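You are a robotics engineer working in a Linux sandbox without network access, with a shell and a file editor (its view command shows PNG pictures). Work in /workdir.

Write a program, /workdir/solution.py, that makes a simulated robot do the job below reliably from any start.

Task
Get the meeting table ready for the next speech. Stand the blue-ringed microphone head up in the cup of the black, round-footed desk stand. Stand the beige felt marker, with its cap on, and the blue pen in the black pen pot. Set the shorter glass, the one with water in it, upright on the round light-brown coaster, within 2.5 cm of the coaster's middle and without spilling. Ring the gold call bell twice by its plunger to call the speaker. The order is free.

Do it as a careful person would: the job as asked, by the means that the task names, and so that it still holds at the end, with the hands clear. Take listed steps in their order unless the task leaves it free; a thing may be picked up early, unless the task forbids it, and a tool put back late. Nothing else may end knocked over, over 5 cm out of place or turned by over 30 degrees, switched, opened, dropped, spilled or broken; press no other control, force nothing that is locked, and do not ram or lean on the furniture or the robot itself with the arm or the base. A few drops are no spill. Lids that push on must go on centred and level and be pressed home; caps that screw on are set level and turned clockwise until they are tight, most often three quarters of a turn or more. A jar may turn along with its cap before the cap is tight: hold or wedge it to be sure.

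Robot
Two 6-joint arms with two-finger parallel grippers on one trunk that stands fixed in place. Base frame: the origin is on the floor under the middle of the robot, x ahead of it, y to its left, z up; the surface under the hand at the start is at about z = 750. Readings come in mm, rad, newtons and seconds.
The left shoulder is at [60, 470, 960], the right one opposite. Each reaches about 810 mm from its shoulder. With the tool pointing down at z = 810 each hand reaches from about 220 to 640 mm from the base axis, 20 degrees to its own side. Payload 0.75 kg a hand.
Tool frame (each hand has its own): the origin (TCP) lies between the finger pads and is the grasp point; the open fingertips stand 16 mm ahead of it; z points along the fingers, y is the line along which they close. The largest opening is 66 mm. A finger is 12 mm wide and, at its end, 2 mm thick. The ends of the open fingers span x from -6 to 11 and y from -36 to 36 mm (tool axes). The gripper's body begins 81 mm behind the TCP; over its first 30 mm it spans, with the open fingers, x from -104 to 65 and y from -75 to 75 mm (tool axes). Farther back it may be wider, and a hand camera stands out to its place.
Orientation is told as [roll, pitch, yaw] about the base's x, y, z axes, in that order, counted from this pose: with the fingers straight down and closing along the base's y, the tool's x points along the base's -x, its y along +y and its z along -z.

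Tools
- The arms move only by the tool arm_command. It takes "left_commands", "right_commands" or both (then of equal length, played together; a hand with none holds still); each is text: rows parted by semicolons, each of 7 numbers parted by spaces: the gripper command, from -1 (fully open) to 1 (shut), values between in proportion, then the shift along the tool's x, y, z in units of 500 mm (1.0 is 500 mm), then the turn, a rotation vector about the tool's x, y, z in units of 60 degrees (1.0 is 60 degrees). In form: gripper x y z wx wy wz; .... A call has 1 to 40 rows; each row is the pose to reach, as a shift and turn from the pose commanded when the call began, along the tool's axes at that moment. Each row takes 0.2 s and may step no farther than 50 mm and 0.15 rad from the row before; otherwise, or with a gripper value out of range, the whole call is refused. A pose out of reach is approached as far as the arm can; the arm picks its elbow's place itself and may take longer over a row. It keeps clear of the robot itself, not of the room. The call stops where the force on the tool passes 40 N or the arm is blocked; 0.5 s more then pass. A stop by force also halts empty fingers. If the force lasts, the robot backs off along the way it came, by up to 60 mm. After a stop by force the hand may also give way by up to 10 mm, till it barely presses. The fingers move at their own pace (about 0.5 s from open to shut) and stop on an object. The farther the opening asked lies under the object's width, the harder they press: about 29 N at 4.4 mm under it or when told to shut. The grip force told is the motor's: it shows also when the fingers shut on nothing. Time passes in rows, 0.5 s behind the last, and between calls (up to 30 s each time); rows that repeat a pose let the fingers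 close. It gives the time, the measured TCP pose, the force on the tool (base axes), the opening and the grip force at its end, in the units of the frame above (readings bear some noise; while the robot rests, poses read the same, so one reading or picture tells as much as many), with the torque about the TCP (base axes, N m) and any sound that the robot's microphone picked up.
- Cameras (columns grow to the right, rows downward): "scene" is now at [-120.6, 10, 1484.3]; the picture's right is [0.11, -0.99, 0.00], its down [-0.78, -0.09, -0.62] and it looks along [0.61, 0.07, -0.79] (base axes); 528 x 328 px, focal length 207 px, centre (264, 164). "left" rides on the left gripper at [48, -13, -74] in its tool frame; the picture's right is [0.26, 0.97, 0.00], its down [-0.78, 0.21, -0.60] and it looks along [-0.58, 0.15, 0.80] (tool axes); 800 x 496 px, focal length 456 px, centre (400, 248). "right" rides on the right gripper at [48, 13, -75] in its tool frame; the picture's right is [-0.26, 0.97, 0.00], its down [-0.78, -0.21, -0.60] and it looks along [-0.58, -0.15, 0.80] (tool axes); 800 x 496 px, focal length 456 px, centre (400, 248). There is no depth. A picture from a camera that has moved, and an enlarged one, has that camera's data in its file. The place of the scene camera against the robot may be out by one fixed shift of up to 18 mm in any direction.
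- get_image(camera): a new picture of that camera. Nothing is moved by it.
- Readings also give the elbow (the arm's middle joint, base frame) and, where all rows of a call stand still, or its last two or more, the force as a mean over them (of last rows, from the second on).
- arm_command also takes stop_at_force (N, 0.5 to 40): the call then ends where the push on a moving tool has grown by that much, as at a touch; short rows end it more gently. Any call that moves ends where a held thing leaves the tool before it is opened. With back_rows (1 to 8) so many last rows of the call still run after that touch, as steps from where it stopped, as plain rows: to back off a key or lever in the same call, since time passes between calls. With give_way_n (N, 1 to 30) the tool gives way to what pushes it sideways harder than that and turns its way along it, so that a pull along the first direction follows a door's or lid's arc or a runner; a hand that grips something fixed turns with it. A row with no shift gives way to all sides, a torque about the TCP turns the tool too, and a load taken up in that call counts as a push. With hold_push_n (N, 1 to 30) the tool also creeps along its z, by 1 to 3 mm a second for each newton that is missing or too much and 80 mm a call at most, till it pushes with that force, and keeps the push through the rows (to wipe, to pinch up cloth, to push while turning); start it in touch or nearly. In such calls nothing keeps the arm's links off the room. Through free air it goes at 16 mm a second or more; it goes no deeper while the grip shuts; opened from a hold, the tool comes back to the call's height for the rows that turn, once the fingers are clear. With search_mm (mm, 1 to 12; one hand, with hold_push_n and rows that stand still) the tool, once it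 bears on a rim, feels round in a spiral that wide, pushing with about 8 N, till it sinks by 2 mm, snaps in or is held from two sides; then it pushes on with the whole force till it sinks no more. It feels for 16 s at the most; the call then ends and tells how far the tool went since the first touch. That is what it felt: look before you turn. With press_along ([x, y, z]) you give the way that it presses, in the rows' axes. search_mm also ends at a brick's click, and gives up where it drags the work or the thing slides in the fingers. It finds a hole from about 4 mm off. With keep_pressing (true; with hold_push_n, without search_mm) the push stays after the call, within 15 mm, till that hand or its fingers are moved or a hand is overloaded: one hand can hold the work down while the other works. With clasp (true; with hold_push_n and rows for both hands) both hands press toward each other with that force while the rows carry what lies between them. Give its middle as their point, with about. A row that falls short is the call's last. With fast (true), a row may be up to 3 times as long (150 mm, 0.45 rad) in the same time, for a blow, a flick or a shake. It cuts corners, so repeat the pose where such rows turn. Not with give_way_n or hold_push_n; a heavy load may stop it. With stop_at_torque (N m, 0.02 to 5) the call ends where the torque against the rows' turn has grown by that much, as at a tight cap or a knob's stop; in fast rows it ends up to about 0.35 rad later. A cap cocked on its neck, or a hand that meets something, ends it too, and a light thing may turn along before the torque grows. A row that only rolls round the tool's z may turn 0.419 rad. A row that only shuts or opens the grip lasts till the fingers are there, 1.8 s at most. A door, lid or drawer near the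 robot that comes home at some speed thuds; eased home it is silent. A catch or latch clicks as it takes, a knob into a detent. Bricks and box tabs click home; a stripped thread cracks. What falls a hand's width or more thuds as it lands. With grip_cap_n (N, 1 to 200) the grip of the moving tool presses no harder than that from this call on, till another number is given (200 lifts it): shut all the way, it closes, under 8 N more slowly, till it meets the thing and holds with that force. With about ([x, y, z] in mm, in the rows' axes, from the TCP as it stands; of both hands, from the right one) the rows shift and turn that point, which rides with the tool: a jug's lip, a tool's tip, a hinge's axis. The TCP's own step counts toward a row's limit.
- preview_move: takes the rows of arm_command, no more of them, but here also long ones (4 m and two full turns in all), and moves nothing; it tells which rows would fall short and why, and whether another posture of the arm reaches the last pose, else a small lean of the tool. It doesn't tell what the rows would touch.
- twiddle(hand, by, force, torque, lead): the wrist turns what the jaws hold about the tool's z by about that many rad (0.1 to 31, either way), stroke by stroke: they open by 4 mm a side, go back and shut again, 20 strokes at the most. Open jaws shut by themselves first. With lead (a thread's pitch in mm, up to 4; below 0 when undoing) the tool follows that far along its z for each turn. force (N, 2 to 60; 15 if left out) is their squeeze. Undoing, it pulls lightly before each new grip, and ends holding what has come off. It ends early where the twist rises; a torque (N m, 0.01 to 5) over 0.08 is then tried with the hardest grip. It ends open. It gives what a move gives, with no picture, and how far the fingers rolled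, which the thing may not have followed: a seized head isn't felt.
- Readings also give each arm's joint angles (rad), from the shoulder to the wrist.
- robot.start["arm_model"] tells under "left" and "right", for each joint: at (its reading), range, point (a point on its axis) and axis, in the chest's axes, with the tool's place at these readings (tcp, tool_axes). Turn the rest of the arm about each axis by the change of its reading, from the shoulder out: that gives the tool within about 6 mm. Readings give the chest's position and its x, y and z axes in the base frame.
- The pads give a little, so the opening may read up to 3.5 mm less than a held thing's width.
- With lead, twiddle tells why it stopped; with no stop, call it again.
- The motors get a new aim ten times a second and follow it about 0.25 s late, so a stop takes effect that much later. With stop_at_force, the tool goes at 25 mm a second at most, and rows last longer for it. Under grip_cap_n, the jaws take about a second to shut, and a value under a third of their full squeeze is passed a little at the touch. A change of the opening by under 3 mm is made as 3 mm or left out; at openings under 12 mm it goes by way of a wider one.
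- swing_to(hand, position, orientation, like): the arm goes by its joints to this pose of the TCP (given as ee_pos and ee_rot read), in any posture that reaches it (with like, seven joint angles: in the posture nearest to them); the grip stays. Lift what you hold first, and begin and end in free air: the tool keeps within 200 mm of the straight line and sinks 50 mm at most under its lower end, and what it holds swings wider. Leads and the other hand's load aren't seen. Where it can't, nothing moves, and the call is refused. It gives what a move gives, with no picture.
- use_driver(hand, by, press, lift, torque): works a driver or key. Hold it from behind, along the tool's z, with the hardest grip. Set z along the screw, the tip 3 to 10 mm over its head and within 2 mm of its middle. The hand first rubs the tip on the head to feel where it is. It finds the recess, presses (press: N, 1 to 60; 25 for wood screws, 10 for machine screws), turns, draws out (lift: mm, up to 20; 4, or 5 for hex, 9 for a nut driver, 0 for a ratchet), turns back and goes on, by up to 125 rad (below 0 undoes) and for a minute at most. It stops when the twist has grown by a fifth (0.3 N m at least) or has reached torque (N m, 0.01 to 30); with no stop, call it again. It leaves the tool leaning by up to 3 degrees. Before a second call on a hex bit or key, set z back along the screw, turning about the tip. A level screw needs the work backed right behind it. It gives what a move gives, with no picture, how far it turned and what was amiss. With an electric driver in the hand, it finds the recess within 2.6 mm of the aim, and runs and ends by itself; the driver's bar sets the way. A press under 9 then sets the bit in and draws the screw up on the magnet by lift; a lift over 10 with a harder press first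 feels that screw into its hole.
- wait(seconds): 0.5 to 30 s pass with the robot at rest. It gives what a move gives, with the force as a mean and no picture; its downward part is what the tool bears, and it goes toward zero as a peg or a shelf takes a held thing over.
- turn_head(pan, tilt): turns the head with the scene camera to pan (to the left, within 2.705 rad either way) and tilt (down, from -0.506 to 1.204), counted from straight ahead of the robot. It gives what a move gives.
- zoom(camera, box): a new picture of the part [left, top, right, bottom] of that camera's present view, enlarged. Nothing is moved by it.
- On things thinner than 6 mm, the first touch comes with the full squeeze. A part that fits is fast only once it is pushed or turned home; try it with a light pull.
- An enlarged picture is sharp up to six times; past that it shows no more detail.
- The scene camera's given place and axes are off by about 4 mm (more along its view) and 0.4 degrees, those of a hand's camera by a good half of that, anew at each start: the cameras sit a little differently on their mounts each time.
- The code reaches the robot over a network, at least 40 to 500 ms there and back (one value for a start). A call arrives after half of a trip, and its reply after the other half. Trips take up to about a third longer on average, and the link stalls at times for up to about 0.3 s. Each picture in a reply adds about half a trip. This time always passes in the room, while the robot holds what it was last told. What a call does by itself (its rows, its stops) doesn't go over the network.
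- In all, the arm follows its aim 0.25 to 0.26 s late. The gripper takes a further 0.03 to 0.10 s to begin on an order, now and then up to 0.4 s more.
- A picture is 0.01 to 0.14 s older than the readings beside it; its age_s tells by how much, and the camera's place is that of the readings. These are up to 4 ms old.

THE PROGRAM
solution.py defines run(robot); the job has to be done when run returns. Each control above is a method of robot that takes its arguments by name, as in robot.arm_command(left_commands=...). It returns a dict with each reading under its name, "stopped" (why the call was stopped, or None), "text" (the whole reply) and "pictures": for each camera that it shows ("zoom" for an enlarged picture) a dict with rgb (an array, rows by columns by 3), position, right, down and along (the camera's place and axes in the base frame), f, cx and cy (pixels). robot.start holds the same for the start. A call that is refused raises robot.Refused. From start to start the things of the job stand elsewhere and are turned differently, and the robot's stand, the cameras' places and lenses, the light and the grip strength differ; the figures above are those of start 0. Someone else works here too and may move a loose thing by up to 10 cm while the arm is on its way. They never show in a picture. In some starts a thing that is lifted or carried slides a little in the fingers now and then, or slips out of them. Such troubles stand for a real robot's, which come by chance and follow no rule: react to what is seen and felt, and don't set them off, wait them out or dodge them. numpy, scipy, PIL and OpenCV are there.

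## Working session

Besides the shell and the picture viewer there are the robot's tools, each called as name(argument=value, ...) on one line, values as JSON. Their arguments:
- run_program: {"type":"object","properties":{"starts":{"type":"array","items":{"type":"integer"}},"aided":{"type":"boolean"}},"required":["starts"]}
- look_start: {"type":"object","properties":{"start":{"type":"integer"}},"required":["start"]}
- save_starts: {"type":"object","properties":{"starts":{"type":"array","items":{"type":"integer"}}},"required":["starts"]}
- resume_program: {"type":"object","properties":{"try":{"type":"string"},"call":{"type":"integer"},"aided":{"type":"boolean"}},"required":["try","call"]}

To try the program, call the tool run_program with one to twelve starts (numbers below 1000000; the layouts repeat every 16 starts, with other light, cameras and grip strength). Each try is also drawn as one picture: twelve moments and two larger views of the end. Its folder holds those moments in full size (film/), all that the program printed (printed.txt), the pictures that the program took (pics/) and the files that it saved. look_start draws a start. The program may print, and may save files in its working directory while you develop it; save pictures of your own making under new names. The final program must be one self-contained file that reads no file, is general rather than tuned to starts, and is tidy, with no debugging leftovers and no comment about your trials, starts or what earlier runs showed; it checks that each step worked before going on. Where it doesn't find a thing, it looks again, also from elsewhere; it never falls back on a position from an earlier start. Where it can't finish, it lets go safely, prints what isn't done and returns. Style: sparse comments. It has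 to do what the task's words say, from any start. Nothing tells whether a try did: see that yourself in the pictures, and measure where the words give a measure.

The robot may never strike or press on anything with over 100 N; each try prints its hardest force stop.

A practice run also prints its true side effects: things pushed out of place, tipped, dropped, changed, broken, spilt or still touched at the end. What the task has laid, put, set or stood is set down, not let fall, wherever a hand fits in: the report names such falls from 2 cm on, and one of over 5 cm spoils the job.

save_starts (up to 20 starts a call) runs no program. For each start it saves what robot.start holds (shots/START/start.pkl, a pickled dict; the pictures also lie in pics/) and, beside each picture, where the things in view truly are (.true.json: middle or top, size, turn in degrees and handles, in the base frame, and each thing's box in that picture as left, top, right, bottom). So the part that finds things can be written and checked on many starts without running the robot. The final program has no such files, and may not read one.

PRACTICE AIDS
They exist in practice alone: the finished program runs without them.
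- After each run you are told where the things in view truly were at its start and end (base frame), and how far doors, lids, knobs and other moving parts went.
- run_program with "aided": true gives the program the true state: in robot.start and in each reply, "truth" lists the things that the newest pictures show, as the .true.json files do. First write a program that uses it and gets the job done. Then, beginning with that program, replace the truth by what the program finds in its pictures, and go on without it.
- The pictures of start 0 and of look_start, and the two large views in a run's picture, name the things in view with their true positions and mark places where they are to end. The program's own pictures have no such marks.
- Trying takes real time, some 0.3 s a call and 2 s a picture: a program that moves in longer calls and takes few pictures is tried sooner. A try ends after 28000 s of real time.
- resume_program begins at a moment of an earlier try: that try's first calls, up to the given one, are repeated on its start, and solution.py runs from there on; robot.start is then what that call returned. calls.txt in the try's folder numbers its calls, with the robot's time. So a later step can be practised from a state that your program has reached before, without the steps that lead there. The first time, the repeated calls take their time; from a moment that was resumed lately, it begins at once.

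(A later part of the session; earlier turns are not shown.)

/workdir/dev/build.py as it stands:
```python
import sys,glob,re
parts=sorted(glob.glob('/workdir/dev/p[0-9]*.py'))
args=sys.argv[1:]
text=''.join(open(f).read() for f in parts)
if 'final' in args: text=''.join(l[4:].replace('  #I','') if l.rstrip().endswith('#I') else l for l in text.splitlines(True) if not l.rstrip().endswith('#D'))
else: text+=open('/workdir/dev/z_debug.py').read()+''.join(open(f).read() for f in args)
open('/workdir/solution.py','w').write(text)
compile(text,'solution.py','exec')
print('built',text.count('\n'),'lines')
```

```bash
cd /workdir; cat dev/p6_see.py dev/z_debug.py
```

```text
# ------------------------------------------------------------------ seeing


def ramp(x, low, high):
    return np.clip((x - low) / (high - low), 0, 1)


def edge_layer(view, sigma):
    """The direction of the picture's edges (as doubled angles), whatever their contrast."""
    if "edges" not in view.layers:
        level = blur(np.log(view.rgb.astype(np.float32) / 255 + 0.08), 0.8)
        gx, gy = cv2.Sobel(level, -1, 1, 0) / 8, cv2.Sobel(level, -1, 0, 1) / 8
        gx, gy = gx - 0.8 * blur(gx, 4), gy - 0.8 * blur(gy, 4)
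        xx, yy, xy = (gx * gx).mean(-1), (gy * gy).mean(-1), (gx * gy).mean(-1)
        weight = view.free / (xx + yy + 0.018**2 + 0.5 * blur(xx + yy, 2.5))
        view.layers["edges"] = np.dstack([(xx - yy) * weight, 2 * xy * weight, view.free]).astype(np.float32)
    sigma = 2 ** (round(2 * np.log2(max(sigma, 0.7))) / 2)
    if sigma not in view.layers:
        view.layers[sigma] = blur(view.layers["edges"], sigma)
    return view.layers[sigma]


def colour_layer(view, name):
    if name not in view.layers:
        r, g, b = np.moveaxis(blur(view.rgb.astype(np.float32) / 255, 1.2), -1, 0)
        warmth, bright = (r - b) / (r + b + 0.1), np.maximum(np.maximum(r, g), b)
        share = {
            "blue": lambda: ramp(-warmth, 0.10, 0.22),
            "pale": lambda: ramp(g, 0.35, 0.6) * ramp(warmth, -0.12, -0.05) * ramp(warmth, 0.35, 0.25),
            "dark": lambda: ramp(bright, 0.65, 0.4) * ramp(np.abs(warmth), 0.25, 0.12),
            "cork": lambda: ramp(bright, 0.35, 0.55) * ramp(warmth, 0.03, 0.09),
            "gold": lambda: ramp((g - b) / (g + b + 0.1), 0.1, 0.22) * ramp(g / (r + 0.01), 0.5, 0.65),
        }[name]()
        view.layers[name] = np.dstack([share * view.free, view.free]).astype(np.float32)
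    return view.layers[name]


def sample(layer, pixels):
    return np.moveaxis(cv2.remap(layer, pixels.astype(np.float32), None, cv2.INTER_LINEAR), -1, 0)


def colour_spots(shape, base, axis, view, first, last):
    s = np.linspace(first, last, 12)
    middle = base[:, None] + s[:, None] * axis[:, None]
    if first == last:
        return middle + heading(np.arange(12) * 2.4) * np.linspace(0.3, 0.85, 12)[:, None] * shape.widest
    sideways = unit(np.cross(axis, view.pose.p - base))[:, None]
    a = np.tile([-0.5, 0.0, 0.5], 4)[:, None]
    return middle + shape.radius(s)[:, None] * (np.cos(a) * np.cross(sideways, axis[:, None]) + np.sin(a) * sideways)


def evidence(shape, base, axis, views, slack):
    """For each pose: how well the outline fits, how well the colours fit, and how much of it is in view."""
    edges, seen, whole = np.zeros((3, len(base)))
    colours, spots = np.zeros((2, len(shape.colours), len(base)))
    for view in views:
        pixels, tangent, shows = outline(shape, base, axis, view)
        tx, ty = np.moveaxis(unit(tangent), -1, 0)
        c, s, free = sample(edge_layer(view, slack * view.f / max(np.median(view.depth(base)), 80)), pixels)
        edges += ((c * (ty * ty - tx * tx) - 2 * s * tx * ty) * shows).sum(-1)
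        seen += (free * shows).sum(-1)
        whole = np.maximum(whole, shows.sum(-1))
        for k, (first, last, name) in enumerate(shape.colours):
            share, free = sample(colour_layer(view, name),
                                 view.project(colour_spots(shape, base, axis, view, first, last)))
            colours[k] += share.sum(-1)
            spots[k] += free.sum(-1)
    colour = ((colours + 0.4) / (spots + 1)).prod(0) ** (1 / max(len(colours), 1))
    return edges / np.maximum(seen, 0.4 * whole + 1), colour, seen / (whole + 1)


def likeness(shape, base, axis, views, slack):
    scores = []
    for first in range(0, len(base), 2000):
        edges, colour, _ = evidence(shape, base[first:first + 2000], axis[first:first + 2000], views, slack)
        scores.append((edges + 0.03) * (0.15 + 0.85 * colour))
    return np.concatenate(scores)


@dataclass
class Thing:
    shape: Shape
    base: np.ndarray
    axis: np.ndarray
    score: float = 0.0
    seen: float = 0.0

    def at(self, s):
        return self.base + np.multiply.outer(s, self.axis)

    def moved(self, pose):
        return Thing(self.shape, pose.point(self.base), pose.R @ self.axis, self.score, self.seen)

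    def gap(self, other):
        ends = [0, self.shape.length]
        return norm(self.at(ends) - other.at(ends)).max()

    def distance(self, points):
        """From each point to the thing's surface, up to FAR."""
        d, table = points - self.base, self.shape.distances
        s = d @ self.axis
        r = np.sqrt(np.maximum(dot(d, d) - s * s, 0))
        return table[np.clip(s + FAR + 0.5, 0, table.shape[0] - 1).astype(int),
                     np.minimum(r + 0.5, table.shape[1] - 1).astype(int)]

    def balls(self):
        s = np.linspace(0, self.shape.length, 13)
        return self.at(s), self.shape.radius(s)

    def rated(self, views):
        pose = self.shape, self.base[None], self.axis[None], views, 0.7
        return Thing(self.shape, self.base, self.axis, likeness(*pose)[0], evidence(*pose)[2][0])


def fit(shape, poses, starts, spread, views, cost=None, tries=4):
    """The best of a family of poses: the likeliest starting values are refined by ever finer sampling."""
    rng = np.random.default_rng(0)

    def rate(x, slack):
        score = likeness(shape, *poses(x), views, slack)
        return score - (cost(x) * np.abs(score).max() if cost else 0)

    scores, results = rate(starts, 2.2), []
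    for _ in range(min(tries, len(starts))):
        x, cloud = starts[np.argmax(scores)], np.diag(np.square(spread, dtype=float))
        scores = np.where(norm((starts - x) / spread) < 2.5, -np.inf, scores)
        for slack in (2.2, 2.2, 1.3, 1.3, 0.7, 0.7, 0.7):
            tried = rng.multivariate_normal(x, cloud, 60 * len(x))
            elite = tried[np.argsort(rate(tried, slack))[-8 * len(x):]]
            cloud = 0.8 * np.cov(elite.T) + 0.2 * cloud
            x = elite.mean(0)
        results.append((rate(x[None], 0.7)[0], x))
    base, axis = poses(max(results, key=lambda r: r[0])[1][None])
    return Thing(shape, base[0], axis[0]).rated(views)


def grid(*ranges):
    return np.stack(np.meshgrid(*ranges, indexing="ij"), -1).reshape(-1, len(ranges)).astype(float)


def resting(shape, level=TABLE):
    """Poses on a level surface, by the middle's x and y and, for what lies, the heading."""
    def poses(x):
        base = np.c_[x[:, :2], np.full(len(x), level)]
        if not shape.lies:
            return base, np.tile(UP, (len(x), 1))
        flat = heading(x[:, 2])
        return base - flat * shape.length / 2 + UP * shape.lies[0], unit(flat + UP * shape.lies[1])
    return poses


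def track(thing, views, level=TABLE):
    """A resting thing, looked for close to where it was."""
    shape, count = thing.shape, 3 if thing.shape.lies else 2
    old = np.array([*thing.at(shape.length / 2)[:2], np.arctan2(thing.axis[1], thing.axis[0])])[:count]
    steps = np.array([2.0, 2.0, 0.025])[:count]
    return fit(shape, resting(shape, level), old + steps * grid(*[np.arange(-4, 5)] * count), steps, views,
               cost=lambda x: 0.05 * np.log1p(((x - old) / steps) ** 2).sum(-1), tries=3)


def search(shape, views, low, high):
    """A resting thing, looked for everywhere between two corners."""
    starts = grid(np.arange(low[0], high[0], 4), np.arange(low[1], high[1], 4))
    if shape.lies:
        first, last, name = shape.colours[-1]
        mark = (first + last) / 2
        height = TABLE + shape.lies[0] + mark * shape.lies[1] + 0.7 * shape.radius(mark)
        spots = np.c_[starts, np.full(len(starts), height)][None]
        share = np.max([sample(colour_layer(v, name), v.project(spots))[0, 0] for v in views], 0)
        starts = starts[share > 0.3]
        turns = np.arange(0, 360, 4) * DEG
        starts = np.c_[np.repeat(starts, len(turns), 0), np.tile(turns, len(starts))]
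        starts[:, :2] += heading(starts[:, 2])[:, :2] * (shape.length / 2 - mark)
        starts = by_colour(shape, resting(shape), starts, views)
    if not len(starts):
        return None
    return fit(shape, resting(shape), starts, np.array([3, 3, 0.04])[:starts.shape[1]], views, tries=5)


def by_colour(shape, poses, starts, views, keep=12000):
    """Thins out starting values by a quick look at the colours along and beside the axis."""
    if len(starts) <= keep:
        return starts
    base, axis = poses(starts)
    score = np.zeros(len(starts))
    for view, (first, last, name) in itertools.product(views, shape.colours):
        beside = unit(np.cross(axis, view.pose.p - base)) * (shape.widest + 5)
        for s, (offset, weight) in itertools.product(np.linspace(first, last, 3), ((0, 1), (1, -0.4), (-1, -0.4))):
            u, v = view.project(base + s * axis + offset * beside).round().astype(int).T
            layer = colour_layer(view, name)[..., 0]
            inside = (u >= 0) & (v >= 0) & (u < layer.shape[1]) & (v < layer.shape[0])
            score[inside] += weight * layer[v[inside], u[inside]] * (offset == 0 or name != "dark")
    return starts[np.argsort(score)[-keep:]]


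def adrift(thing, views, spread, starts=None, frame=np.eye(3), pivot=None):
    """A thing in any pose near a given one.

    It may shift along and turn about the frame's axes; spread tells how far that is likely.
    """
    pivot = thing.at(thing.shape.length / 2) if pivot is None else pivot
    spread = np.array(spread, float)

    def poses(x):
        R = turn(x[:, 3:] @ frame.T)
        return pivot + R @ (thing.base - pivot) + np.einsum("nij,nj->ni", R, x[:, :3] @ frame.T), R @ thing.axis

    return fit(thing.shape, poses, np.zeros((1, 6)) if starts is None else starts,
               np.minimum(spread, np.repeat([2.5, 0.025], 3)), views,
               cost=lambda x: 0.015 * np.log1p((x / spread) ** 2).sum(-1), tries=3)


def in_fingers(arm, views):
    """The held thing, which may have slid along its axis or swivelled between the pads."""
    tool, held = arm.pose, arm.held
    thing = held.moved(tool)
    frame = np.array([thing.axis, tool.R[:, 1], np.cross(thing.axis, tool.R[:, 1])]).T
    starts = grid(np.arange(-45, 46, 5), [0], [-4, 0, 4], [0], np.arange(-90, 91, 2) * DEG, [0])
    pivot = thing.at((tool.point([2, 0, 5]) - thing.base) @ thing.axis)
    thing = adrift(thing, views, [10, 2.5, 4, 0.001, 0.2, 0.035], starts, frame, pivot)
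    shifts, turns = np.arange(-4, 5, 2), np.arange(-3, 4, 1.5) * DEG
    starts = grid([-3, 0, 3], shifts, shifts, [0], turns, turns)
    return adrift(thing, views, [4, 4, 4, 0.001, 0.05, 0.05], starts, frame, pivot)


def in_pot(shape, pot, views):
    """A pen or marker standing in the pot, either end down, leaning any way."""
    floor, room = pot.at(POT.hollow[0] + shape.widest / 3), POT.hollow[1] - shape.widest
    spots = grid(*[np.arange(-30, 31, 6)] * 2)
    feet, tops = spots[norm(spots) < room + 3], room * heading(np.arange(0, 360, 9) * DEG)[:, :2]
    starts = np.array([[*foot, *top] for foot in feet for top in np.vstack([tops, tops[::3] / 2])])

    def cost(x):
        return 0.02 * (np.maximum(norm(x[:, :2]) - room - 3, 0) + np.maximum(norm(x[:, 2:]) - room - 3, 0))

    def poses(x, sign):
        up = unit(np.c_[x[:, 2:] - x[:, :2], np.full(len(x), POT.length - POT.hollow[0])])
        return floor + np.c_[x[:, :2], np.zeros(len(x))] + up * shape.length * (sign < 0), up * sign

    return max((fit(shape, lambda x: poses(x, sign), starts, np.full(4, 3.0), views, cost, tries=2)
                for sign in (1, -1)), key=lambda thing: thing.score)


def at_home(shape, home, views):
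    """The thing as it would stand on its coaster, in its cup or in the pot."""
    if shape is GLASS:
        starts = home.base[:2] + grid(*[np.arange(-30, 31, 3)] * 2)
        return fit(shape, resting(shape, TABLE + COASTER.length), starts, np.full(2, 2.0), views, tries=2)
    if shape is MIC:
        leans = grid([0], [0], [0], *[np.arange(-6, 7, 2) * DEG] * 2, [0])
        seated = Thing(MIC, home.at(STAND.hollow[0]), UP)
        return adrift(seated, views, [1.5, 1.5, 3, 0.05, 0.05, 0.001], leans, pivot=seated.at(40))
    return in_pot(shape, home, views)


def is_home(thing, home):
    foot = min(thing.at(0), thing.at(thing.shape.length), key=lambda end: end[2])
    off, height = norm((foot - home.base)[:2]), foot[2] - TABLE
    if thing.shape is GLASS:
        return off < 16
    return abs(thing.axis[2]) > 0.7 and off < home.shape.hollow[1] and height < home.shape.hollow[0] + 15


def without(thing, views):
    """The views with a thing blanked out."""
    blanked = [copy.copy(view) for view in views]
    middles, sizes = thing.balls()
    for view in blanked:
        view.free, view.layers = view.free.copy(), {}
        for k in range(0, len(middles) - 1, 2):
            view.hide(middles[k:k + 3], sizes[k:k + 3].max() + 3)
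    return blanked


import pickle, time
np.set_printoptions(suppress=True, precision=1, linewidth=250, legacy='1.25')
DBG = dict(n=0, t=0.0, calls=0)


def note(*a):
    print('%4d c%-3d %4.0fs' % (time.time() - DBG['t0'], DBG['calls'], DBG['t']), *a, file=DBG['out'], flush=True)


def keep(tag, views, things):
    DBG['n'] += 1
    data = [dict(rgb=cv2.imencode('.jpg', v.rgb, [cv2.IMWRITE_JPEG_QUALITY, 96])[1], p=v.pose.p, R=v.pose.R, f=v.f, centre=v.centre, free=cv2.imencode('.png', v.free)[1]) for v in views]
    pickle.dump((tag, data, [(t.shape.name, t.base, t.axis) for t in things], DBG.get('truth')), open('k%02d.pkl' % DBG['n'], 'wb'))
    note('  kept', DBG['n'], tag)


def begin(robot):
    DBG.update(t0=time.time(), out=open('out.txt', 'w'), truth={})
    for name in ('arm_command', 'swing_to', 'get_image', 'zoom', 'wait', 'turn_head'):
        def wrap(f, name=name):
            def g(**k):
                DBG['calls'] += 1
                if DBG['t'] > 800 and not DBG.get('late'):
                    DBG['late'] = True
                    raise TimeoutError
                r = f(**k)
                DBG['t'] = r.get('time_s', DBG['t'])
                for t in r.get('truth') or []:
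                    if 'centre' in t: DBG['truth'][t['name']] = t
                for line in r['text'].split('\n'):
                    if line.startswith('heard'): note('   ', line)
                if r.get('stopped'): note('    STOPPED', name, r['stopped'])
                return r
            return g
        setattr(robot, name, wrap(getattr(robot, name)))


def end():
    note('end')
```

```bash
cd /workdir; cat dev/p7_plan.py dev/lib.py; python dev/build.py
```

```text
# ---------------------------------------------------------------- planning

TRAVEL_HEIGHT = TABLE + 135
PLATFORM_EDGE, PLATFORM_TOP = 215.0, 840.0
CAMERA = np.array([48.0, 0.0, -75.0])
PADS = np.array([2.5, 0.0, 0.0])
OPENING = {BELL: 0.0, MARKER: 36.0, PEN: 28.0, MIC: 62.0, GLASS: OPEN}
HOVER = 25.0


def hand_points(opening):
    return np.vstack(fingers(opening) + PALM)


def body(arm, q, opening, held=None):
    """The arm, and what it holds, as balls: their middles for each set of joint angles, and radii."""
    links, local = arm.true.links(q), hand_points(opening)
    radii = np.zeros(len(local))
    if held:
        middles, sizes = held.balls()
        local, radii = np.vstack([local, middles]), np.r_[radii, sizes]
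    share = np.linspace(0, 1, 7)[:, None]
    bars = [a[..., None, :] + share * (b - a)[..., None, :]
            for a, b in ((links.wrist, links.elbow), (links.elbow, (links.elbow + links.shoulder) / 2))]
    return np.concatenate([links.tool.apply(local)] + bars, -2), np.r_[radii, np.full(14, LINK)]


def room(points, radii, things):
    least = np.full(points.shape[:-2], float(FAR))
    for thing in things:
        least = np.minimum(least, (thing.distance(points) - radii).min(-1))
    return least


def apart(points, radii, others, other_radii):
    """The least gap between two sets of balls."""
    gaps, nearest = spatial.cKDTree(others).query(points, distance_upper_bound=200)
    return (np.minimum(gaps, 200) - np.r_[other_radii, 0][nearest] - radii).min(-1)


def headroom(points, radii, tcp):
    """Height over the robot's platform and over low things that may lie around the fingertips."""
    floor = TABLE + np.clip(0.4 * (norm(points[..., :2] - tcp[..., None, :2]) - 26), 0, 42)
    return (points[..., 2] - radii - np.where(points[..., 0] < PLATFORM_EDGE, PLATFORM_TOP, floor)).min(-1)


def inside(points):
    """How far the points stay from the furniture beside the table."""
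    return np.maximum(450 - points[..., 0], 350 - points[..., 1]).min(-1)


def crowding(gap):
    return 3 * ramp(gap, 28, 4) ** 2


def strain(arm, q):
    """A cost for postures in which the arm is unsteady; infinite for those it must not take."""
    with np.errstate(invalid="ignore"):
        bend = np.abs(q[..., 4])
        allowed = np.all((q > JOINT_LOW) & (q < JOINT_HIGH), -1) & (bend > 13 * DEG) & (q[..., 2] > 30 * DEG)
        cost = (3 * ramp(q[..., 2], 70 * DEG, 30 * DEG) ** 2 + 1.5 * ramp(bend, 35 * DEG, 13 * DEG) ** 2
                + 0.5 * ramp(np.abs(q[..., 3]), 80 * DEG, 170 * DEG) + 0.3 * ramp(np.abs(q[..., 5]), 2.6, 3.0))
    return np.where(allowed, cost, np.inf)


@dataclass
class Route:
    """Tool poses joined by straight moves, the joint angles along them, and the cost of it all."""

    arm: Arm
    index: int
    poses: list
    q: np.ndarray
    cost: float


def routes(arm, stages, opening, things, costs, held=None, target=None, rays=None, bends=(1, -1), keep=1):
    """The cheapest of many candidate routes. Each stage holds one pose for each candidate.

    A target may be touched by the fingers, a held thing is let go before the last move,
    and at the second stage the arm had better keep out of the rays.
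    """
    poses, marks = [stages[0]], []
    for a, b in zip(stages, stages[1:]):
        poses += [a.toward(b, s) for s in np.linspace(0, 1, int(norm(b.p - a.p).max() / 28) + 2)[1:]]
        marks.append(len(poses) - 1)
    poses = Pose(np.stack([pose.p for pose in poses], 1), np.stack([pose.R for pose in poses], 1))
    load_gap, found = np.full(len(poses.p), float(FAR)), []
    if held:
        middles, sizes = held.balls()
        others = [t for t in things if t.shape is not HOME[held.shape]]
        load_gap = room(poses[:, :marks[-2] + 1].apply(middles), sizes, others).min(1) + 3
    for bend in bends:
        q = arm.true.solve(poses, bend)
        cost = costs + strain(arm, q).max(1)
        smooth = np.all(np.abs(np.nan_to_num(np.diff(q, axis=1))) < 0.6, axis=(1, 2))
        usable = np.flatnonzero(np.isfinite(cost) & smooth & (load_gap > 5))
        least = cost + crowding(load_gap)
        usable = usable[np.argsort(least[usable])]
        for batch in np.array_split(usable, len(usable) // 30 + 1):
            if not len(batch) or (len(found) == keep and least[batch[0]] > found[-1].cost - 0.1):
                break
            points, radii = body(arm, q[batch], opening)
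            gap = np.minimum(load_gap[batch], room(points, radii, things).min(1))
            fits = (gap > 5) & (headroom(points, radii, poses.p[batch]).min(1) > 0) & (inside(points).min(1) > 0)
            total = cost[batch] + crowding(gap)
            if target:
                distances = target.distance(points).min(1)
                fits &= (distances.min(-1) > 0) & (distances[:, 2 * len(FINGER):].min(-1) > 8)
            if rays is not None:
                total += 2 * ramp(apart(points[:, marks[0]], radii, rays, np.zeros(len(rays))), 45, 15)
            found += [Route(arm, i, [s[i] for s in stages], q[i], c) for i, c in zip(batch[fits], total[fits])]
            found = sorted(found, key=lambda route: route.cost)[:keep]
    return found


def aloft(poses, opening, held=None, height=TRAVEL_HEIGHT + 12):
    """The same poses, raised till all of the hand and its load is at travelling height."""
    lowest = poses.apply(hand_points(opening))[..., 2].min(-1)
    if held:
        middles, sizes = held.balls()
        lowest = np.minimum(lowest, (poses.apply(middles)[..., 2] - sizes).min(-1))
    return poses + UP * np.maximum(height - lowest, 1)[..., None]


def rod_grasps(thing, opening, clearance=1.0):
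    """Tool poses that take a lying thing near the end that is to be on top, and their costs."""
    shape, R, spots, costs = thing.shape, [], [], []
    if shape is MIC:
        ends, slants = [(-1, 158)], np.arange(70, 111, 10)
    else:
        ends, slants = [(-1, shape.length - 27), (1, 28)], np.arange(35, 91, 5)
    for (down, s), slant, lean, flip in itertools.product(ends, slants, range(-24, 25, 6), (1, -1)):
        along = thing.axis * down
        side = turn(along * lean * DEG) @ unit(np.cross(along, UP))
        z = np.cos(slant * DEG) * along + np.sin(slant * DEG) * np.cross(along, side)
        R.append(np.array([np.cross(side * flip, z), side * flip, z]).T)
        spots.append(thing.at(s))
        costs.append((lean / 13) ** 2 + 0.5 * ((slant - (80 if shape is MIC else 60)) / 25) ** 2
                     + 3 * max(-z[0], 0))
    R = np.array(R)
    poses = Pose(np.array(spots) - R @ PADS, R)
    lowest = poses.apply(np.vstack(fingers(opening)))[..., 2].min(-1)
    return poses.back((np.maximum(TABLE + clearance - lowest, 0) / -R[:, 2, 2])[:, None]), np.array(costs)


def glass_grasps(glass):
    azimuth, tilt, roll = grid(np.arange(-120, 121, 10), np.arange(40, 66, 5), [0, 180]).T
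    R = tool_axes(azimuth * DEG, tilt * DEG, roll * DEG)
    return Pose(glass.at(66) - R @ (PADS - [0, 0, 1]), R), 0.3 * np.abs(tilt - 52) / 12


def low_end(held):
    """Which end of a held thing is to go down, and which way along its axis is then up."""
    if held.shape in (MIC, GLASS) or norm(held.at(0)) > norm(held.at(held.shape.length)):
        return held.at(0), held.axis
    return held.at(held.shape.length), -held.axis


def stood(held, foot, up, azimuths):
    """Tool poses that stand the held thing on a spot."""
    end, axis = low_end(held)
    R = turn_onto(UP, up) @ rot(2, azimuths) @ turn_onto(axis, UP)
    return Pose(foot - R @ end, R)


def watch_poses(spot, distance):
    """Tool poses whose camera looks past or between the fingers at a spot, and the directions in which it looks."""
    azimuth, tilt, roll, aim = grid(np.arange(-150, 151, 15), np.arange(0, 91, 15), np.arange(0, 360, 45), [17, 28]).T
    R = tool_axes(azimuth * DEG, tilt * DEG, roll * DEG)
    sights = (R @ rot(1, -aim * DEG))[..., 2]
    return Pose(spot - sights * distance - R @ CAMERA, R), sights


def sight_lines(eye, spots):
    return np.vstack([spot + np.outer(np.arange(25, min(norm(eye - spot), 600), 10), unit(eye - spot)) for spot in spots])


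def joined(batches):
    return Pose(np.concatenate([b.p for b in batches]), np.concatenate([b.R for b in batches]))


def approaches(thing):
    """Stages that lead to a grip on the thing, or to the bell's plunger, and their costs."""
    if thing.shape is BELL:
        azimuth, tilt, roll = grid(np.arange(-90, 91, 15), np.arange(0, 61, 5), [0, 180]).T
        R = tool_axes(azimuth * DEG, tilt * DEG, roll * DEG)
        tips = np.array([[-3, 0, 15], [8, 0, 15]]) @ np.swapaxes(R, 1, 2)
        last = Pose(thing.at(BELL.length + 1) - tips[np.arange(len(R)), tips[..., 2].argmin(1)], R)
        near, costs = last + UP * 18, (tilt / 50) ** 2
    elif thing.shape is GLASS:
        last, costs = glass_grasps(thing)
        near = last.back(60)
    else:
        last, costs = rod_grasps(thing, OPENING[thing.shape])
        near = last + UP * 40
    return [aloft(near, OPENING[thing.shape]), near, last], costs


def insertions(held, home):
    """Stages that stand the held thing in the pot or cup and draw the hand back, and their costs."""
    floor, azimuths = home.at(home.shape.hollow[0]), np.arange(0, 360, 10) * DEG
    sides = [np.zeros(3)] if held.shape is MIC else heading(np.arange(0, 360, 30) * DEG)
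    seated = joined([stood(held, floor + 12 * side, unit(UP + 0.08 * side), azimuths) for side in sides])
    hover = seated + UP * (home.shape.length - home.shape.hollow[0] + HOVER)
    costs = np.repeat([0.3 * (1 - side[0]) for side in sides], len(azimuths))
    return [aloft(hover, OPEN, held), hover, seated, seated.back(60)], costs


def carries(held, start, spot):
    """Stages that take the glass upright and low to a spot and draw the hand back, and their costs."""
    azimuth, height = grid(np.arange(-90, 91, 10), [32, 50, 75, 105, 135]).T
    glass = held.moved(start)
    R = rot(2, azimuth * DEG) @ turn_onto(glass.axis, UP) @ start.R
    seated = Pose(spot - R @ held.base, R)
    lifted = Pose(start.p + np.outer(TABLE + height - glass.base[2], UP), np.tile(start.R, (len(R), 1, 1)))
    hover = seated + np.outer(TABLE + height - spot[2], UP)
    return [lifted, hover, seated, seated.back(60)], height / 40 + 0.4 * np.abs(azimuth) / 45


def upright(held, pose, foot, up=UP):
    """The tool pose that stands the held thing on a spot with the least turn."""
    end, axis = low_end(held)
    R = turn_onto(pose.R @ axis, up) @ pose.R
    return Pose(foot - R @ end, R)


def seat(held, pose, home, index):
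    if held.shape is GLASS:
        return upright(held, pose, home.at(COASTER.length))
    side = np.zeros(3) if held.shape is MIC else heading(index // 36 * 30 * DEG)
    return upright(held, pose, home.at(home.shape.hollow[0]) + 12 * side, unit(UP + 0.08 * side))
import glob,os,pickle,sys,time,json
for _f in sorted(glob.glob('/workdir/dev/p[0-9]*.py')): exec(compile(open(_f).read(),_f,'exec'))
np.set_printoptions(suppress=True,precision=2,linewidth=200)
def mkview(d):
    v=View.__new__(View);v.rgb=d['rgb'];v.pose=Pose(d['p'],d['R']);v.f=d['f'];v.centre=d['centre'];v.free=d['free'];v.layers={};return v
def loadviews(run):
    truth,L=pickle.load(open(f'/workdir/runs/{run}/views.pkl','rb'));return truth,[(t,mkview(d)) for t,d in L]
TN={'microphone':'blue-ringed microphone','marker':'felt marker','pen':'pen','desk stand':'microphone desk stand','pen pot':'pen pot','water glass':'water glass','coaster':'coaster','bell':'call bell'}
def truepose(sh,T):
    if TN[sh.name] not in T: return None
    t=T[TN[sh.name]];c=np.array(t['centre'])
    if sh is MIC: a=unit(c-T["blue microphone's battery cap"]['centre']) if "blue microphone's battery cap" in T else unit([.99,.13,.052]);return c-128*a,a
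    if sh is MARKER: a=heading((t['yaw']+89.5)*DEG);return c-77*a,a
    if sh is PEN: a=-heading(t['yaw']*DEG);return c-70*a,a
    return np.array([c[0],c[1],750.]),UP
def overlay(v,items,centre=None,half=80,size=520,dots=True):
    if centre is None: centre=items[0][1]+items[0][2]*items[0][0].length/2
    c=v.project(centre);h=half*v.f/v.depth(centre);k=size/2/h
    M=np.array([[k,0,size/2-k*c[0]],[0,k,size/2-k*c[1]]])
    im=(255*(v.rgb/255.)**.7).astype(np.uint8);im[v.free==0]=im[v.free==0]*np.array([1,.8,.8])
    im=cv2.warpAffine(im,M,(size,size),flags=cv2.INTER_CUBIC)
    for sh,b,a in items if dots else []:
        uv,t,ok=outline(sh,b[None],a[None],v)
        for p in uv[ok]: cv2.circle(im,tuple(((M[:,:2]@p+M[:,2])*16).astype(int).tolist()),20,(0,255,0),-1,cv2.LINE_AA,4)
    return im
def sheet(ims,n=3,name='/workdir/tmp/m.png'):
    ims=ims+[ims[0]*0]*(-len(ims)%n)
    cv2.imwrite(name,np.vstack([np.hstack(ims[i:i+n]) for i in range(0,len(ims),n)])[...,::-1])
def note(*a): pass
def keep(*a): pass
SH={s.name:s for s in SHAPES}
def loadk(run,n):
    tag,data,things,truth=pickle.load(open(f'/workdir/runs/{run}/k{n:02d}.pkl','rb'))
    views=[mkview(dict(d,rgb=cv2.imdecode(d['rgb'],1),free=cv2.imdecode(d['free'],0))) for d in data]
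    return tag,views,[Thing(SH[n],b,a) for n,b,a in things],truth
def show(run,ns,half=110,size=420,n=3,dots=True):
    ims=[]
    for k in ns:
        tag,views,things,_=loadk(run,k)
        for v in views:
            im=overlay(v,[(t.shape,t.base,t.axis) for t in things],half=half if len(things)==1 else 380,size=size,dots=dots,centre=None if len(things)==1 else np.array([500,-60,760.]))
            cv2.putText(im,f'{k} {tag}',(4,16),0,.55,(255,255,0),1,cv2.LINE_AA);ims.append(im)
    sheet(ims,n)
built 1688 lines
```

run_program(starts=[2,13,1,15,9,5], aided=true)

```text
start 2: the program ran to its end; ended at 588 s after 404 calls; force stops 0; side effects: coaster on the floor; coaster was pushed out of place; water glass was let fall 4 cm into its place; picture: runs/013_start2/film.png
truly, at the start (base frame, mm): blue-ringed microphone middle [349.0, -246.0, 770.0], turned 91.0 degrees; cup of the desk stand top [550.0, -230.0, 770.0], turned 0.0 degrees; felt marker middle [511.0, 193.0, 758.0], turned -79.0 degrees; pen middle [555.0, -66.0, 755.0], turned -89.0 degrees; water glass middle [351.0, -24.0, 810.0], turned 23.0 degrees; coaster middle [321.0, 105.0, 753.0], turned -178.0 degrees; bell plunger middle [650.0, -100.0, 809.0], slid to -0.0 (shut 0.0, open 6.0); blue microphone switch middle [347.0, -257.0, 789.0], slid to -0.0 (shut 0.0, open 10.0); pen pot middle [440.0, 78.0, 799.0], turned -97.0 degrees; blue microphone's battery cap middle [240.0, -260.0, 764.0], turned 91.0 degrees; microphone desk stand middle [550.0, -230.0, 797.0], turned 0.0 degrees; mobile phone middle [355.0, 208.0, 755.0], turned 3.0 degrees; phone stopwatch key middle [416.0, 211.0, 761.0], slid to -0.0 (shut 0.0, open 1.0); marker cap middle [454.0,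 183.0, 760.0], turned -79.0 degrees; call bell middle [650.0, -100.0, 773.0], turned 0.0 degrees
truly, at the end (base frame, mm): blue-ringed microphone middle [551.0, -229.0, 898.0], turned 127.0 degrees; cup of the desk stand top [550.0, -230.0, 770.0], turned 0.0 degrees; felt marker middle [447.0, 89.0, 832.0], turned 127.0 degrees; pen middle [555.0, -66.0, 755.0], turned -89.0 degrees; water glass middle [354.0, -29.0, 810.0], turned 25.0 degrees; blue microphone switch middle [564.0, -246.0, 896.0], slid to -0.0 (shut 0.0, open 10.0); mobile phone middle [355.0, 229.0, 755.0], turned -9.0 degrees; agenda middle [420.0, -750.0, 750.0], its own corners [[322.0, -833.0, 751.0], [531.0, -815.0, 750.0], [518.0, -667.0, 750.0], [309.0, -685.0, 750.0]], 100% lying open; blue microphone's battery cap middle [551.0, -229.0, 788.0], turned 127.0 degrees
truly, parts that move: bell plunger slides from 0 (shut) to 6 (open) mm: -0 at the start, -0 to 4.5 on the way, -0 at the end; blue microphone switch slides from 0 (shut) to 10 (open) mm: -0 at the start, -0 to -0 on the way, -0 at the end; phone stopwatch key slides from 0 (shut) to 1 (open) mm: -0 at the start, -0 to -0 on the way, -0 at the end; speech length dial turns from 0 (shut) to 180 (open) degrees: 0 at the start, 0 to 0 on the way, 0 at the end
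water glass: the coaster is not where it was
water glass: the coaster is not where it was
water glass: there is no way to set the water glass in its place
water glass: there is no way to set the water glass in its place
water glass: the left arm was stopped in row 9 (left hand): the held thing left the tool; the commanded pose is now the measured one
water glass: the water glass cannot be reached
pen: the pen cannot be reached
pen: the pen cannot be reached
water glass: the water glass cannot be reached
water glass: the water glass cannot be reached
pen: the pen cannot be reached
pen: the pen cannot be reached
water glass: the water glass cannot be reached
water glass: the water glass cannot be reached
pen: the pen cannot be reached
pen: the pen cannot be reached
Not done: pen, water glass

start 13: the program ran to its end; ended at 580 s after 303 calls; force stops 0; side effects: none; picture: runs/013_start13/film.png
truly, at the start (base frame, mm): blue-ringed microphone middle [349.0, -246.0, 770.0], turned 91.0 degrees; cup of the desk stand top [550.0, -230.0, 770.0], turned 0.0 degrees; felt marker middle [511.0, 193.0, 758.0], turned -79.0 degrees; pen pot top [530.0, 70.0, 754.0], turned 0.0 degrees; pen middle [508.0, -10.0, 755.0], turned -3.0 degrees; water glass middle [422.0, -150.0, 810.0], turned -1.0 degrees; coaster middle [361.0, 16.0, 753.0], turned -172.0 degrees; bell plunger middle [650.0, -100.0, 809.0], slid to -0.0 (shut 0.0, open 6.0); blue microphone switch middle [347.0, -257.0, 789.0], slid to -0.0 (shut 0.0, open 10.0); pen pot middle [530.0, 70.0, 799.0], turned 0.0 degrees; mobile phone middle [355.0, 208.0, 755.0], turned 3.0 degrees; marker cap middle [454.0, 183.0, 760.0], turned -79.0 degrees; phone stopwatch key middle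 [416.0, 211.0, 761.0], slid to -0.0 (shut 0.0, open 1.0); blue microphone's battery cap middle [240.0, -260.0, 764.0], turned 91.0 degrees; microphone desk stand middle [550.0, -230.0, 797.0], turned 0.0 degrees; call bell middle [650.0, -100.0, 773.0], turned 0.0 degrees
truly, at the end (base frame, mm): blue-ringed microphone middle [552.0, -230.0, 898.0], turned 117.0 degrees; cup of the desk stand top [550.0, -230.0, 770.0], turned 0.0 degrees; felt marker middle [518.0, 88.0, 816.0], turned 108.0 degrees; pen middle [546.0, 47.0, 824.0], turned 124.0 degrees; water glass middle [364.0, 7.0, 816.0], turned -3.0 degrees; coaster middle [362.0, 18.0, 753.0], turned -172.0 degrees; mobile phone middle [355.0, 208.0, 755.0], turned 3.0 degrees; marker cap middle [510.0, 98.0, 873.0], turned 108.0 degrees; agenda middle [420.0, -750.0, 750.0], its own corners [[322.0, -833.0, 751.0], [531.0, -815.0, 750.0], [518.0, -667.0, 750.0], [309.0, -685.0, 750.0]], 100% lying open; blue microphone's battery cap middle [552.0, -230.0, 788.0], turned 117.0 degrees
truly, parts that move: bell plunger slides from 0 (shut) to 6 (open) mm: -0 at the start, -0 to 6 on the way, -0 at the end; blue microphone switch slides from 0 (shut) to 10 (open) mm: -0 at the start, -0 to -0 on the way, -0 at the end; phone stopwatch key slides from 0 (shut) to 1 (open) mm: -0 at the start, -0 to -0 on the way, -0 at the end
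The table is ready.

start 1: the program ran to its end; ended at 453 s after 307 calls; force stops 0; side effects: none; picture: runs/013_start1/film.png
truly, at the start (base frame, mm): blue-ringed microphone middle [349.0, -246.0, 770.0], turned 91.0 degrees; cup of the desk stand top [550.0, -230.0, 770.0], turned 0.0 degrees; felt marker middle [511.0, 193.0, 758.0], turned -79.0 degrees; pen pot top [530.0, 70.0, 754.0], turned 0.0 degrees; pen middle [528.0, -53.0, 755.0], turned 122.0 degrees; water glass middle [355.0, -117.0, 810.0], turned -134.0 degrees; coaster middle [338.0, 5.0, 753.0], turned 81.0 degrees; bell plunger middle [650.0, -100.0, 809.0], slid to -0.0 (shut 0.0, open 6.0); mobile phone middle [355.0, 208.0, 755.0], turned 3.0 degrees; blue microphone switch middle [347.0, -257.0, 789.0], slid to -0.0 (shut 0.0, open 10.0); phone stopwatch key middle [416.0, 211.0, 761.0], slid to -0.0 (shut 0.0, open 1.0); marker cap middle [454.0, 183.0, 760.0], turned -79.0 degrees; pen pot middle [530.0, 70.0, 799.0], turned 0.0 degrees; blue microphone's battery cap middle [240.0, -260.0, 764.0], turned 91.0 degrees; microphone desk stand middle [550.0, -230.0, 797.0], turned 0.0 degrees; wooden gavel middle [646.0, 130.0, 786.0], turned 0.0 degrees
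truly, at the end (base frame, mm): blue-ringed microphone middle [550.0, -230.0, 898.0], turned 117.0 degrees; cup of the desk stand top [550.0, -230.0, 770.0], turned 0.0 degrees; felt marker middle [519.0, 89.0, 816.0], turned 99.0 degrees; pen pot top [530.0, 70.0, 754.0], turned 0.0 degrees; pen middle [555.0, 74.0, 824.0], turned -168.0 degrees; water glass middle [327.0, -2.0, 816.0], turned -159.0 degrees; coaster middle [338.0, 6.0, 753.0], turned 81.0 degrees; mobile phone middle [355.0, 208.0, 755.0], turned 3.0 degrees; marker cap middle [513.0, 100.0, 873.0], turned 99.0 degrees; blue microphone's battery cap middle [550.0, -230.0, 788.0], turned 117.0 degrees; agenda middle [420.0, -750.0, 750.0], its own corners [[322.0, -833.0, 751.0], [531.0, -815.0, 750.0], [518.0, -667.0, 750.0], [309.0, -685.0, 750.0]], 100% lying open
truly, parts that move: bell plunger slides from 0 (shut) to 6 (open) mm: -0 at the start, -0 to -0 on the way, -0 at the end; blue microphone switch slides from 0 (shut) to 10 (open) mm: -0 at the start, -0 to -0 on the way, -0 at the end; phone stopwatch key slides from 0 (shut) to 1 (open) mm: -0 at the start, -0 to -0 on the way, -0 at the end; speech length dial turns from 0 (shut) to 180 (open) degrees: 0 at the start, 0 to 0 on the way, 0 at the end
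The table is ready.

start 15: the program ran to its end; ended at 498 s after 304 calls; force stops 0; side effects: none; picture: runs/013_start15/film.png
truly, at the start (base frame, mm): blue-ringed microphone middle [349.0, -246.0, 770.0], turned 91.0 degrees; cup of the desk stand top [550.0, -230.0, 770.0], turned 0.0 degrees; felt marker middle [511.0, 193.0, 758.0], turned -79.0 degrees; pen pot top [530.0, 70.0, 754.0], turned 0.0 degrees; pen middle [487.0, -87.0, 755.0], turned 114.0 degrees; water glass middle [369.0, -72.0, 810.0], turned 42.0 degrees; coaster middle [375.0, 90.0, 753.0], turned 90.0 degrees; bell plunger middle [650.0, -100.0, 809.0], slid to -0.0 (shut 0.0, open 6.0); blue microphone switch middle [347.0, -257.0, 789.0], slid to -0.0 (shut 0.0, open 10.0); mobile phone middle [355.0, 208.0, 755.0], turned 3.0 degrees; blue microphone's battery cap middle [240.0, -260.0, 764.0], turned 91.0 degrees; phone stopwatch key middle [416.0, 211.0, 761.0], slid to -0.0 (shut 0.0, open 1.0); marker cap middle [454.0, 183.0, 760.0], turned -79.0 degrees; pen pot middle [530.0, 70.0, 799.0], turned 0.0 degrees; microphone desk stand middle [550.0, -230.0, 797.0], turned 0.0 degrees
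truly, at the end (base frame, mm): blue-ringed microphone middle [552.0, -230.0, 898.0], turned 117.0 degrees; cup of the desk stand top [550.0, -230.0, 770.0], turned 0.0 degrees; felt marker middle [533.0, 55.0, 816.0], turned 86.0 degrees; pen pot top [530.0, 70.0, 754.0], turned 0.0 degrees; pen middle [537.0, 93.0, 824.0], turned 85.0 degrees; water glass middle [375.0, 90.0, 816.0], turned 41.0 degrees; coaster middle [375.0, 90.0, 753.0], turned 90.0 degrees; mobile phone middle [355.0, 208.0, 755.0], turned 3.0 degrees; agenda middle [420.0, -750.0, 750.0], its own corners [[322.0, -833.0, 751.0], [531.0, -815.0, 750.0], [518.0, -667.0, 750.0], [309.0, -685.0, 750.0]], 100% lying open; blue microphone's battery cap middle [552.0, -230.0, 788.0], turned 117.0 degrees
truly, parts that move: bell plunger slides from 0 (shut) to 6 (open) mm: -0 at the start, -0 to -0 on the way, -0 at the end; blue microphone switch slides from 0 (shut) to 10 (open) mm: -0 at the start, -0 to -0 on the way, -0 at the end; phone stopwatch key slides from 0 (shut) to 1 (open) mm: -0 at the start, -0 to -0 on the way, -0 at the end; speech length dial turns from 0 (shut) to 180 (open) degrees: 0 at the start, 0 to 0 on the way, 0 at the end
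The table is ready.

start 9: the program ran to its end; ended at 621 s after 369 calls; force stops 0; side effects: none; picture: runs/013_start9/film.png
truly, at the start (base frame, mm): blue-ringed microphone middle [349.0, -246.0, 770.0], turned 91.0 degrees; cup of the desk stand top [550.0, -230.0, 770.0], turned 0.0 degrees; felt marker middle [511.0, 193.0, 758.0], turned -79.0 degrees; pen middle [459.0, -88.0, 755.0], turned -17.0 degrees; water glass middle [313.0, -85.0, 810.0], turned -47.0 degrees; coaster middle [330.0, 52.0, 753.0], turned 144.0 degrees; bell plunger middle [650.0, -100.0, 809.0], slid to -0.0 (shut 0.0, open 6.0); mobile phone middle [355.0, 208.0, 755.0], turned 3.0 degrees; phone stopwatch key middle [416.0, 211.0, 761.0], slid to -0.0 (shut 0.0, open 1.0); marker cap middle [454.0, 183.0, 760.0], turned -79.0 degrees; pen pot middle [530.0, 70.0, 799.0], turned 0.0 degrees; blue microphone switch middle [347.0, -257.0, 789.0], slid to -0.0 (shut 0.0, open 10.0); blue microphone's battery cap middle [240.0, -260.0, 764.0], turned 91.0 degrees; microphone desk stand middle [550.0, -230.0, 797.0], turned 0.0 degrees; wooden gavel middle [646.0, 130.0, 786.0], turned 0.0 degrees; call bell middle [650.0, -100.0, 773.0], turned 0.0 degrees
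truly, at the end (base frame, mm): blue-ringed microphone middle [551.0, -229.0, 898.0], turned 130.0 degrees; cup of the desk stand top [550.0, -230.0, 770.0], turned 0.0 degrees; felt marker middle [539.0, 56.0, 816.0], turned 131.0 degrees; pen pot top [530.0, 70.0, 754.0], turned 0.0 degrees; pen middle [503.0, 68.0, 824.0], turned -165.0 degrees; water glass middle [329.0, 52.0, 816.0], turned -47.0 degrees; coaster middle [330.0, 52.0, 753.0], turned 144.0 degrees; mobile phone middle [355.0, 208.0, 755.0], turned 3.0 degrees; blue microphone's battery cap middle [551.0, -229.0, 788.0], turned 130.0 degrees; agenda middle [420.0, -750.0, 750.0], its own corners [[322.0, -833.0, 751.0], [531.0, -815.0, 750.0], [518.0, -667.0, 750.0], [309.0, -685.0, 750.0]], 100% lying open; microphone desk stand middle [550.0, -230.0, 798.0], turned 0.0 degrees
truly, parts that move: bell plunger slides from 0 (shut) to 6 (open) mm: -0 at the start, -0 to -0 on the way, -0 at the end; phone stopwatch key slides from 0 (shut) to 1 (open) mm: -0 at the start, -0 to -0 on the way, -0 at the end; blue microphone switch slides from 0 (shut) to 10 (open) mm: -0 at the start, -0 to -0 on the way, -0 at the end; speech length dial turns from 0 (shut) to 180 (open) degrees: 0 at the start, 0 to 0 on the way, 0 at the end
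marker: the left arm was stopped in row 8 (left hand): the held thing left the tool; the commanded pose is now the measured one
pen: the left arm was stopped in row 15 (left hand): the held thing left the tool; the commanded pose is now the measured one
The table is ready.

start 5: the program ran to its end; ended at 567 s after 294 calls; force stops 0; side effects: none; picture: runs/013_start5/film.png
truly, at the start (base frame, mm): blue-ringed microphone middle [349.0, -246.0, 770.0], turned 91.0 degrees; cup of the desk stand top [550.0, -230.0, 770.0], turned 0.0 degrees; felt marker middle [511.0, 193.0, 758.0], turned -79.0 degrees; pen pot top [530.0, 70.0, 754.0], turned 0.0 degrees; pen middle [555.0, -65.0, 755.0], turned 82.0 degrees; water glass middle [343.0, -127.0, 810.0], turned 104.0 degrees; coaster middle [419.0, 34.0, 753.0], turned 90.0 degrees; bell plunger middle [650.0, -100.0, 809.0], slid to -0.0 (shut 0.0, open 6.0); microphone desk stand middle [550.0, -230.0, 797.0], turned 0.0 degrees; blue microphone's battery cap middle [240.0, -260.0, 764.0], turned 91.0 degrees; mobile phone middle [355.0, 208.0, 755.0], turned 3.0 degrees; phone stopwatch key middle [416.0, 211.0, 761.0], slid to -0.0 (shut 0.0, open 1.0); marker cap middle [454.0, 183.0, 760.0], turned -79.0 degrees; pen pot middle [530.0, 70.0, 799.0], turned 0.0 degrees; call bell middle [650.0, -100.0, 773.0], turned 0.0 degrees
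truly, at the end (base frame, mm): blue-ringed microphone middle [550.0, -229.0, 898.0], turned 131.0 degrees; cup of the desk stand top [550.0, -230.0, 770.0], turned 0.0 degrees; water glass middle [421.0, 36.0, 816.0], turned 103.0 degrees; coaster middle [419.0, 34.0, 753.0], turned 90.0 degrees; bell plunger middle [650.0, -100.0, 809.0], slid to -0.0 (shut 0.0, open 6.0); mobile phone middle [355.0, 208.0, 755.0], turned 3.0 degrees; agenda middle [420.0, -750.0, 750.0], its own corners [[322.0, -833.0, 751.0], [531.0, -815.0, 750.0], [518.0, -667.0, 750.0], [309.0, -685.0, 750.0]], 100% lying open; blue microphone's battery cap middle [550.0, -229.0, 788.0], turned 131.0 degrees
truly, parts that move: bell plunger slides from 0 (shut) to 6 (open) mm: -0 at the start, -0 to 6 on the way, -0 at the end; phone stopwatch key slides from 0 (shut) to 1 (open) mm: -0 at the start, -0 to -0 on the way, -0 at the end; blue microphone switch slides from 0 (shut) to 10 (open) mm: -0 at the start, -0 to -0 on the way, -0 at the end
pen: the pen is not where it was
The table is ready.
```

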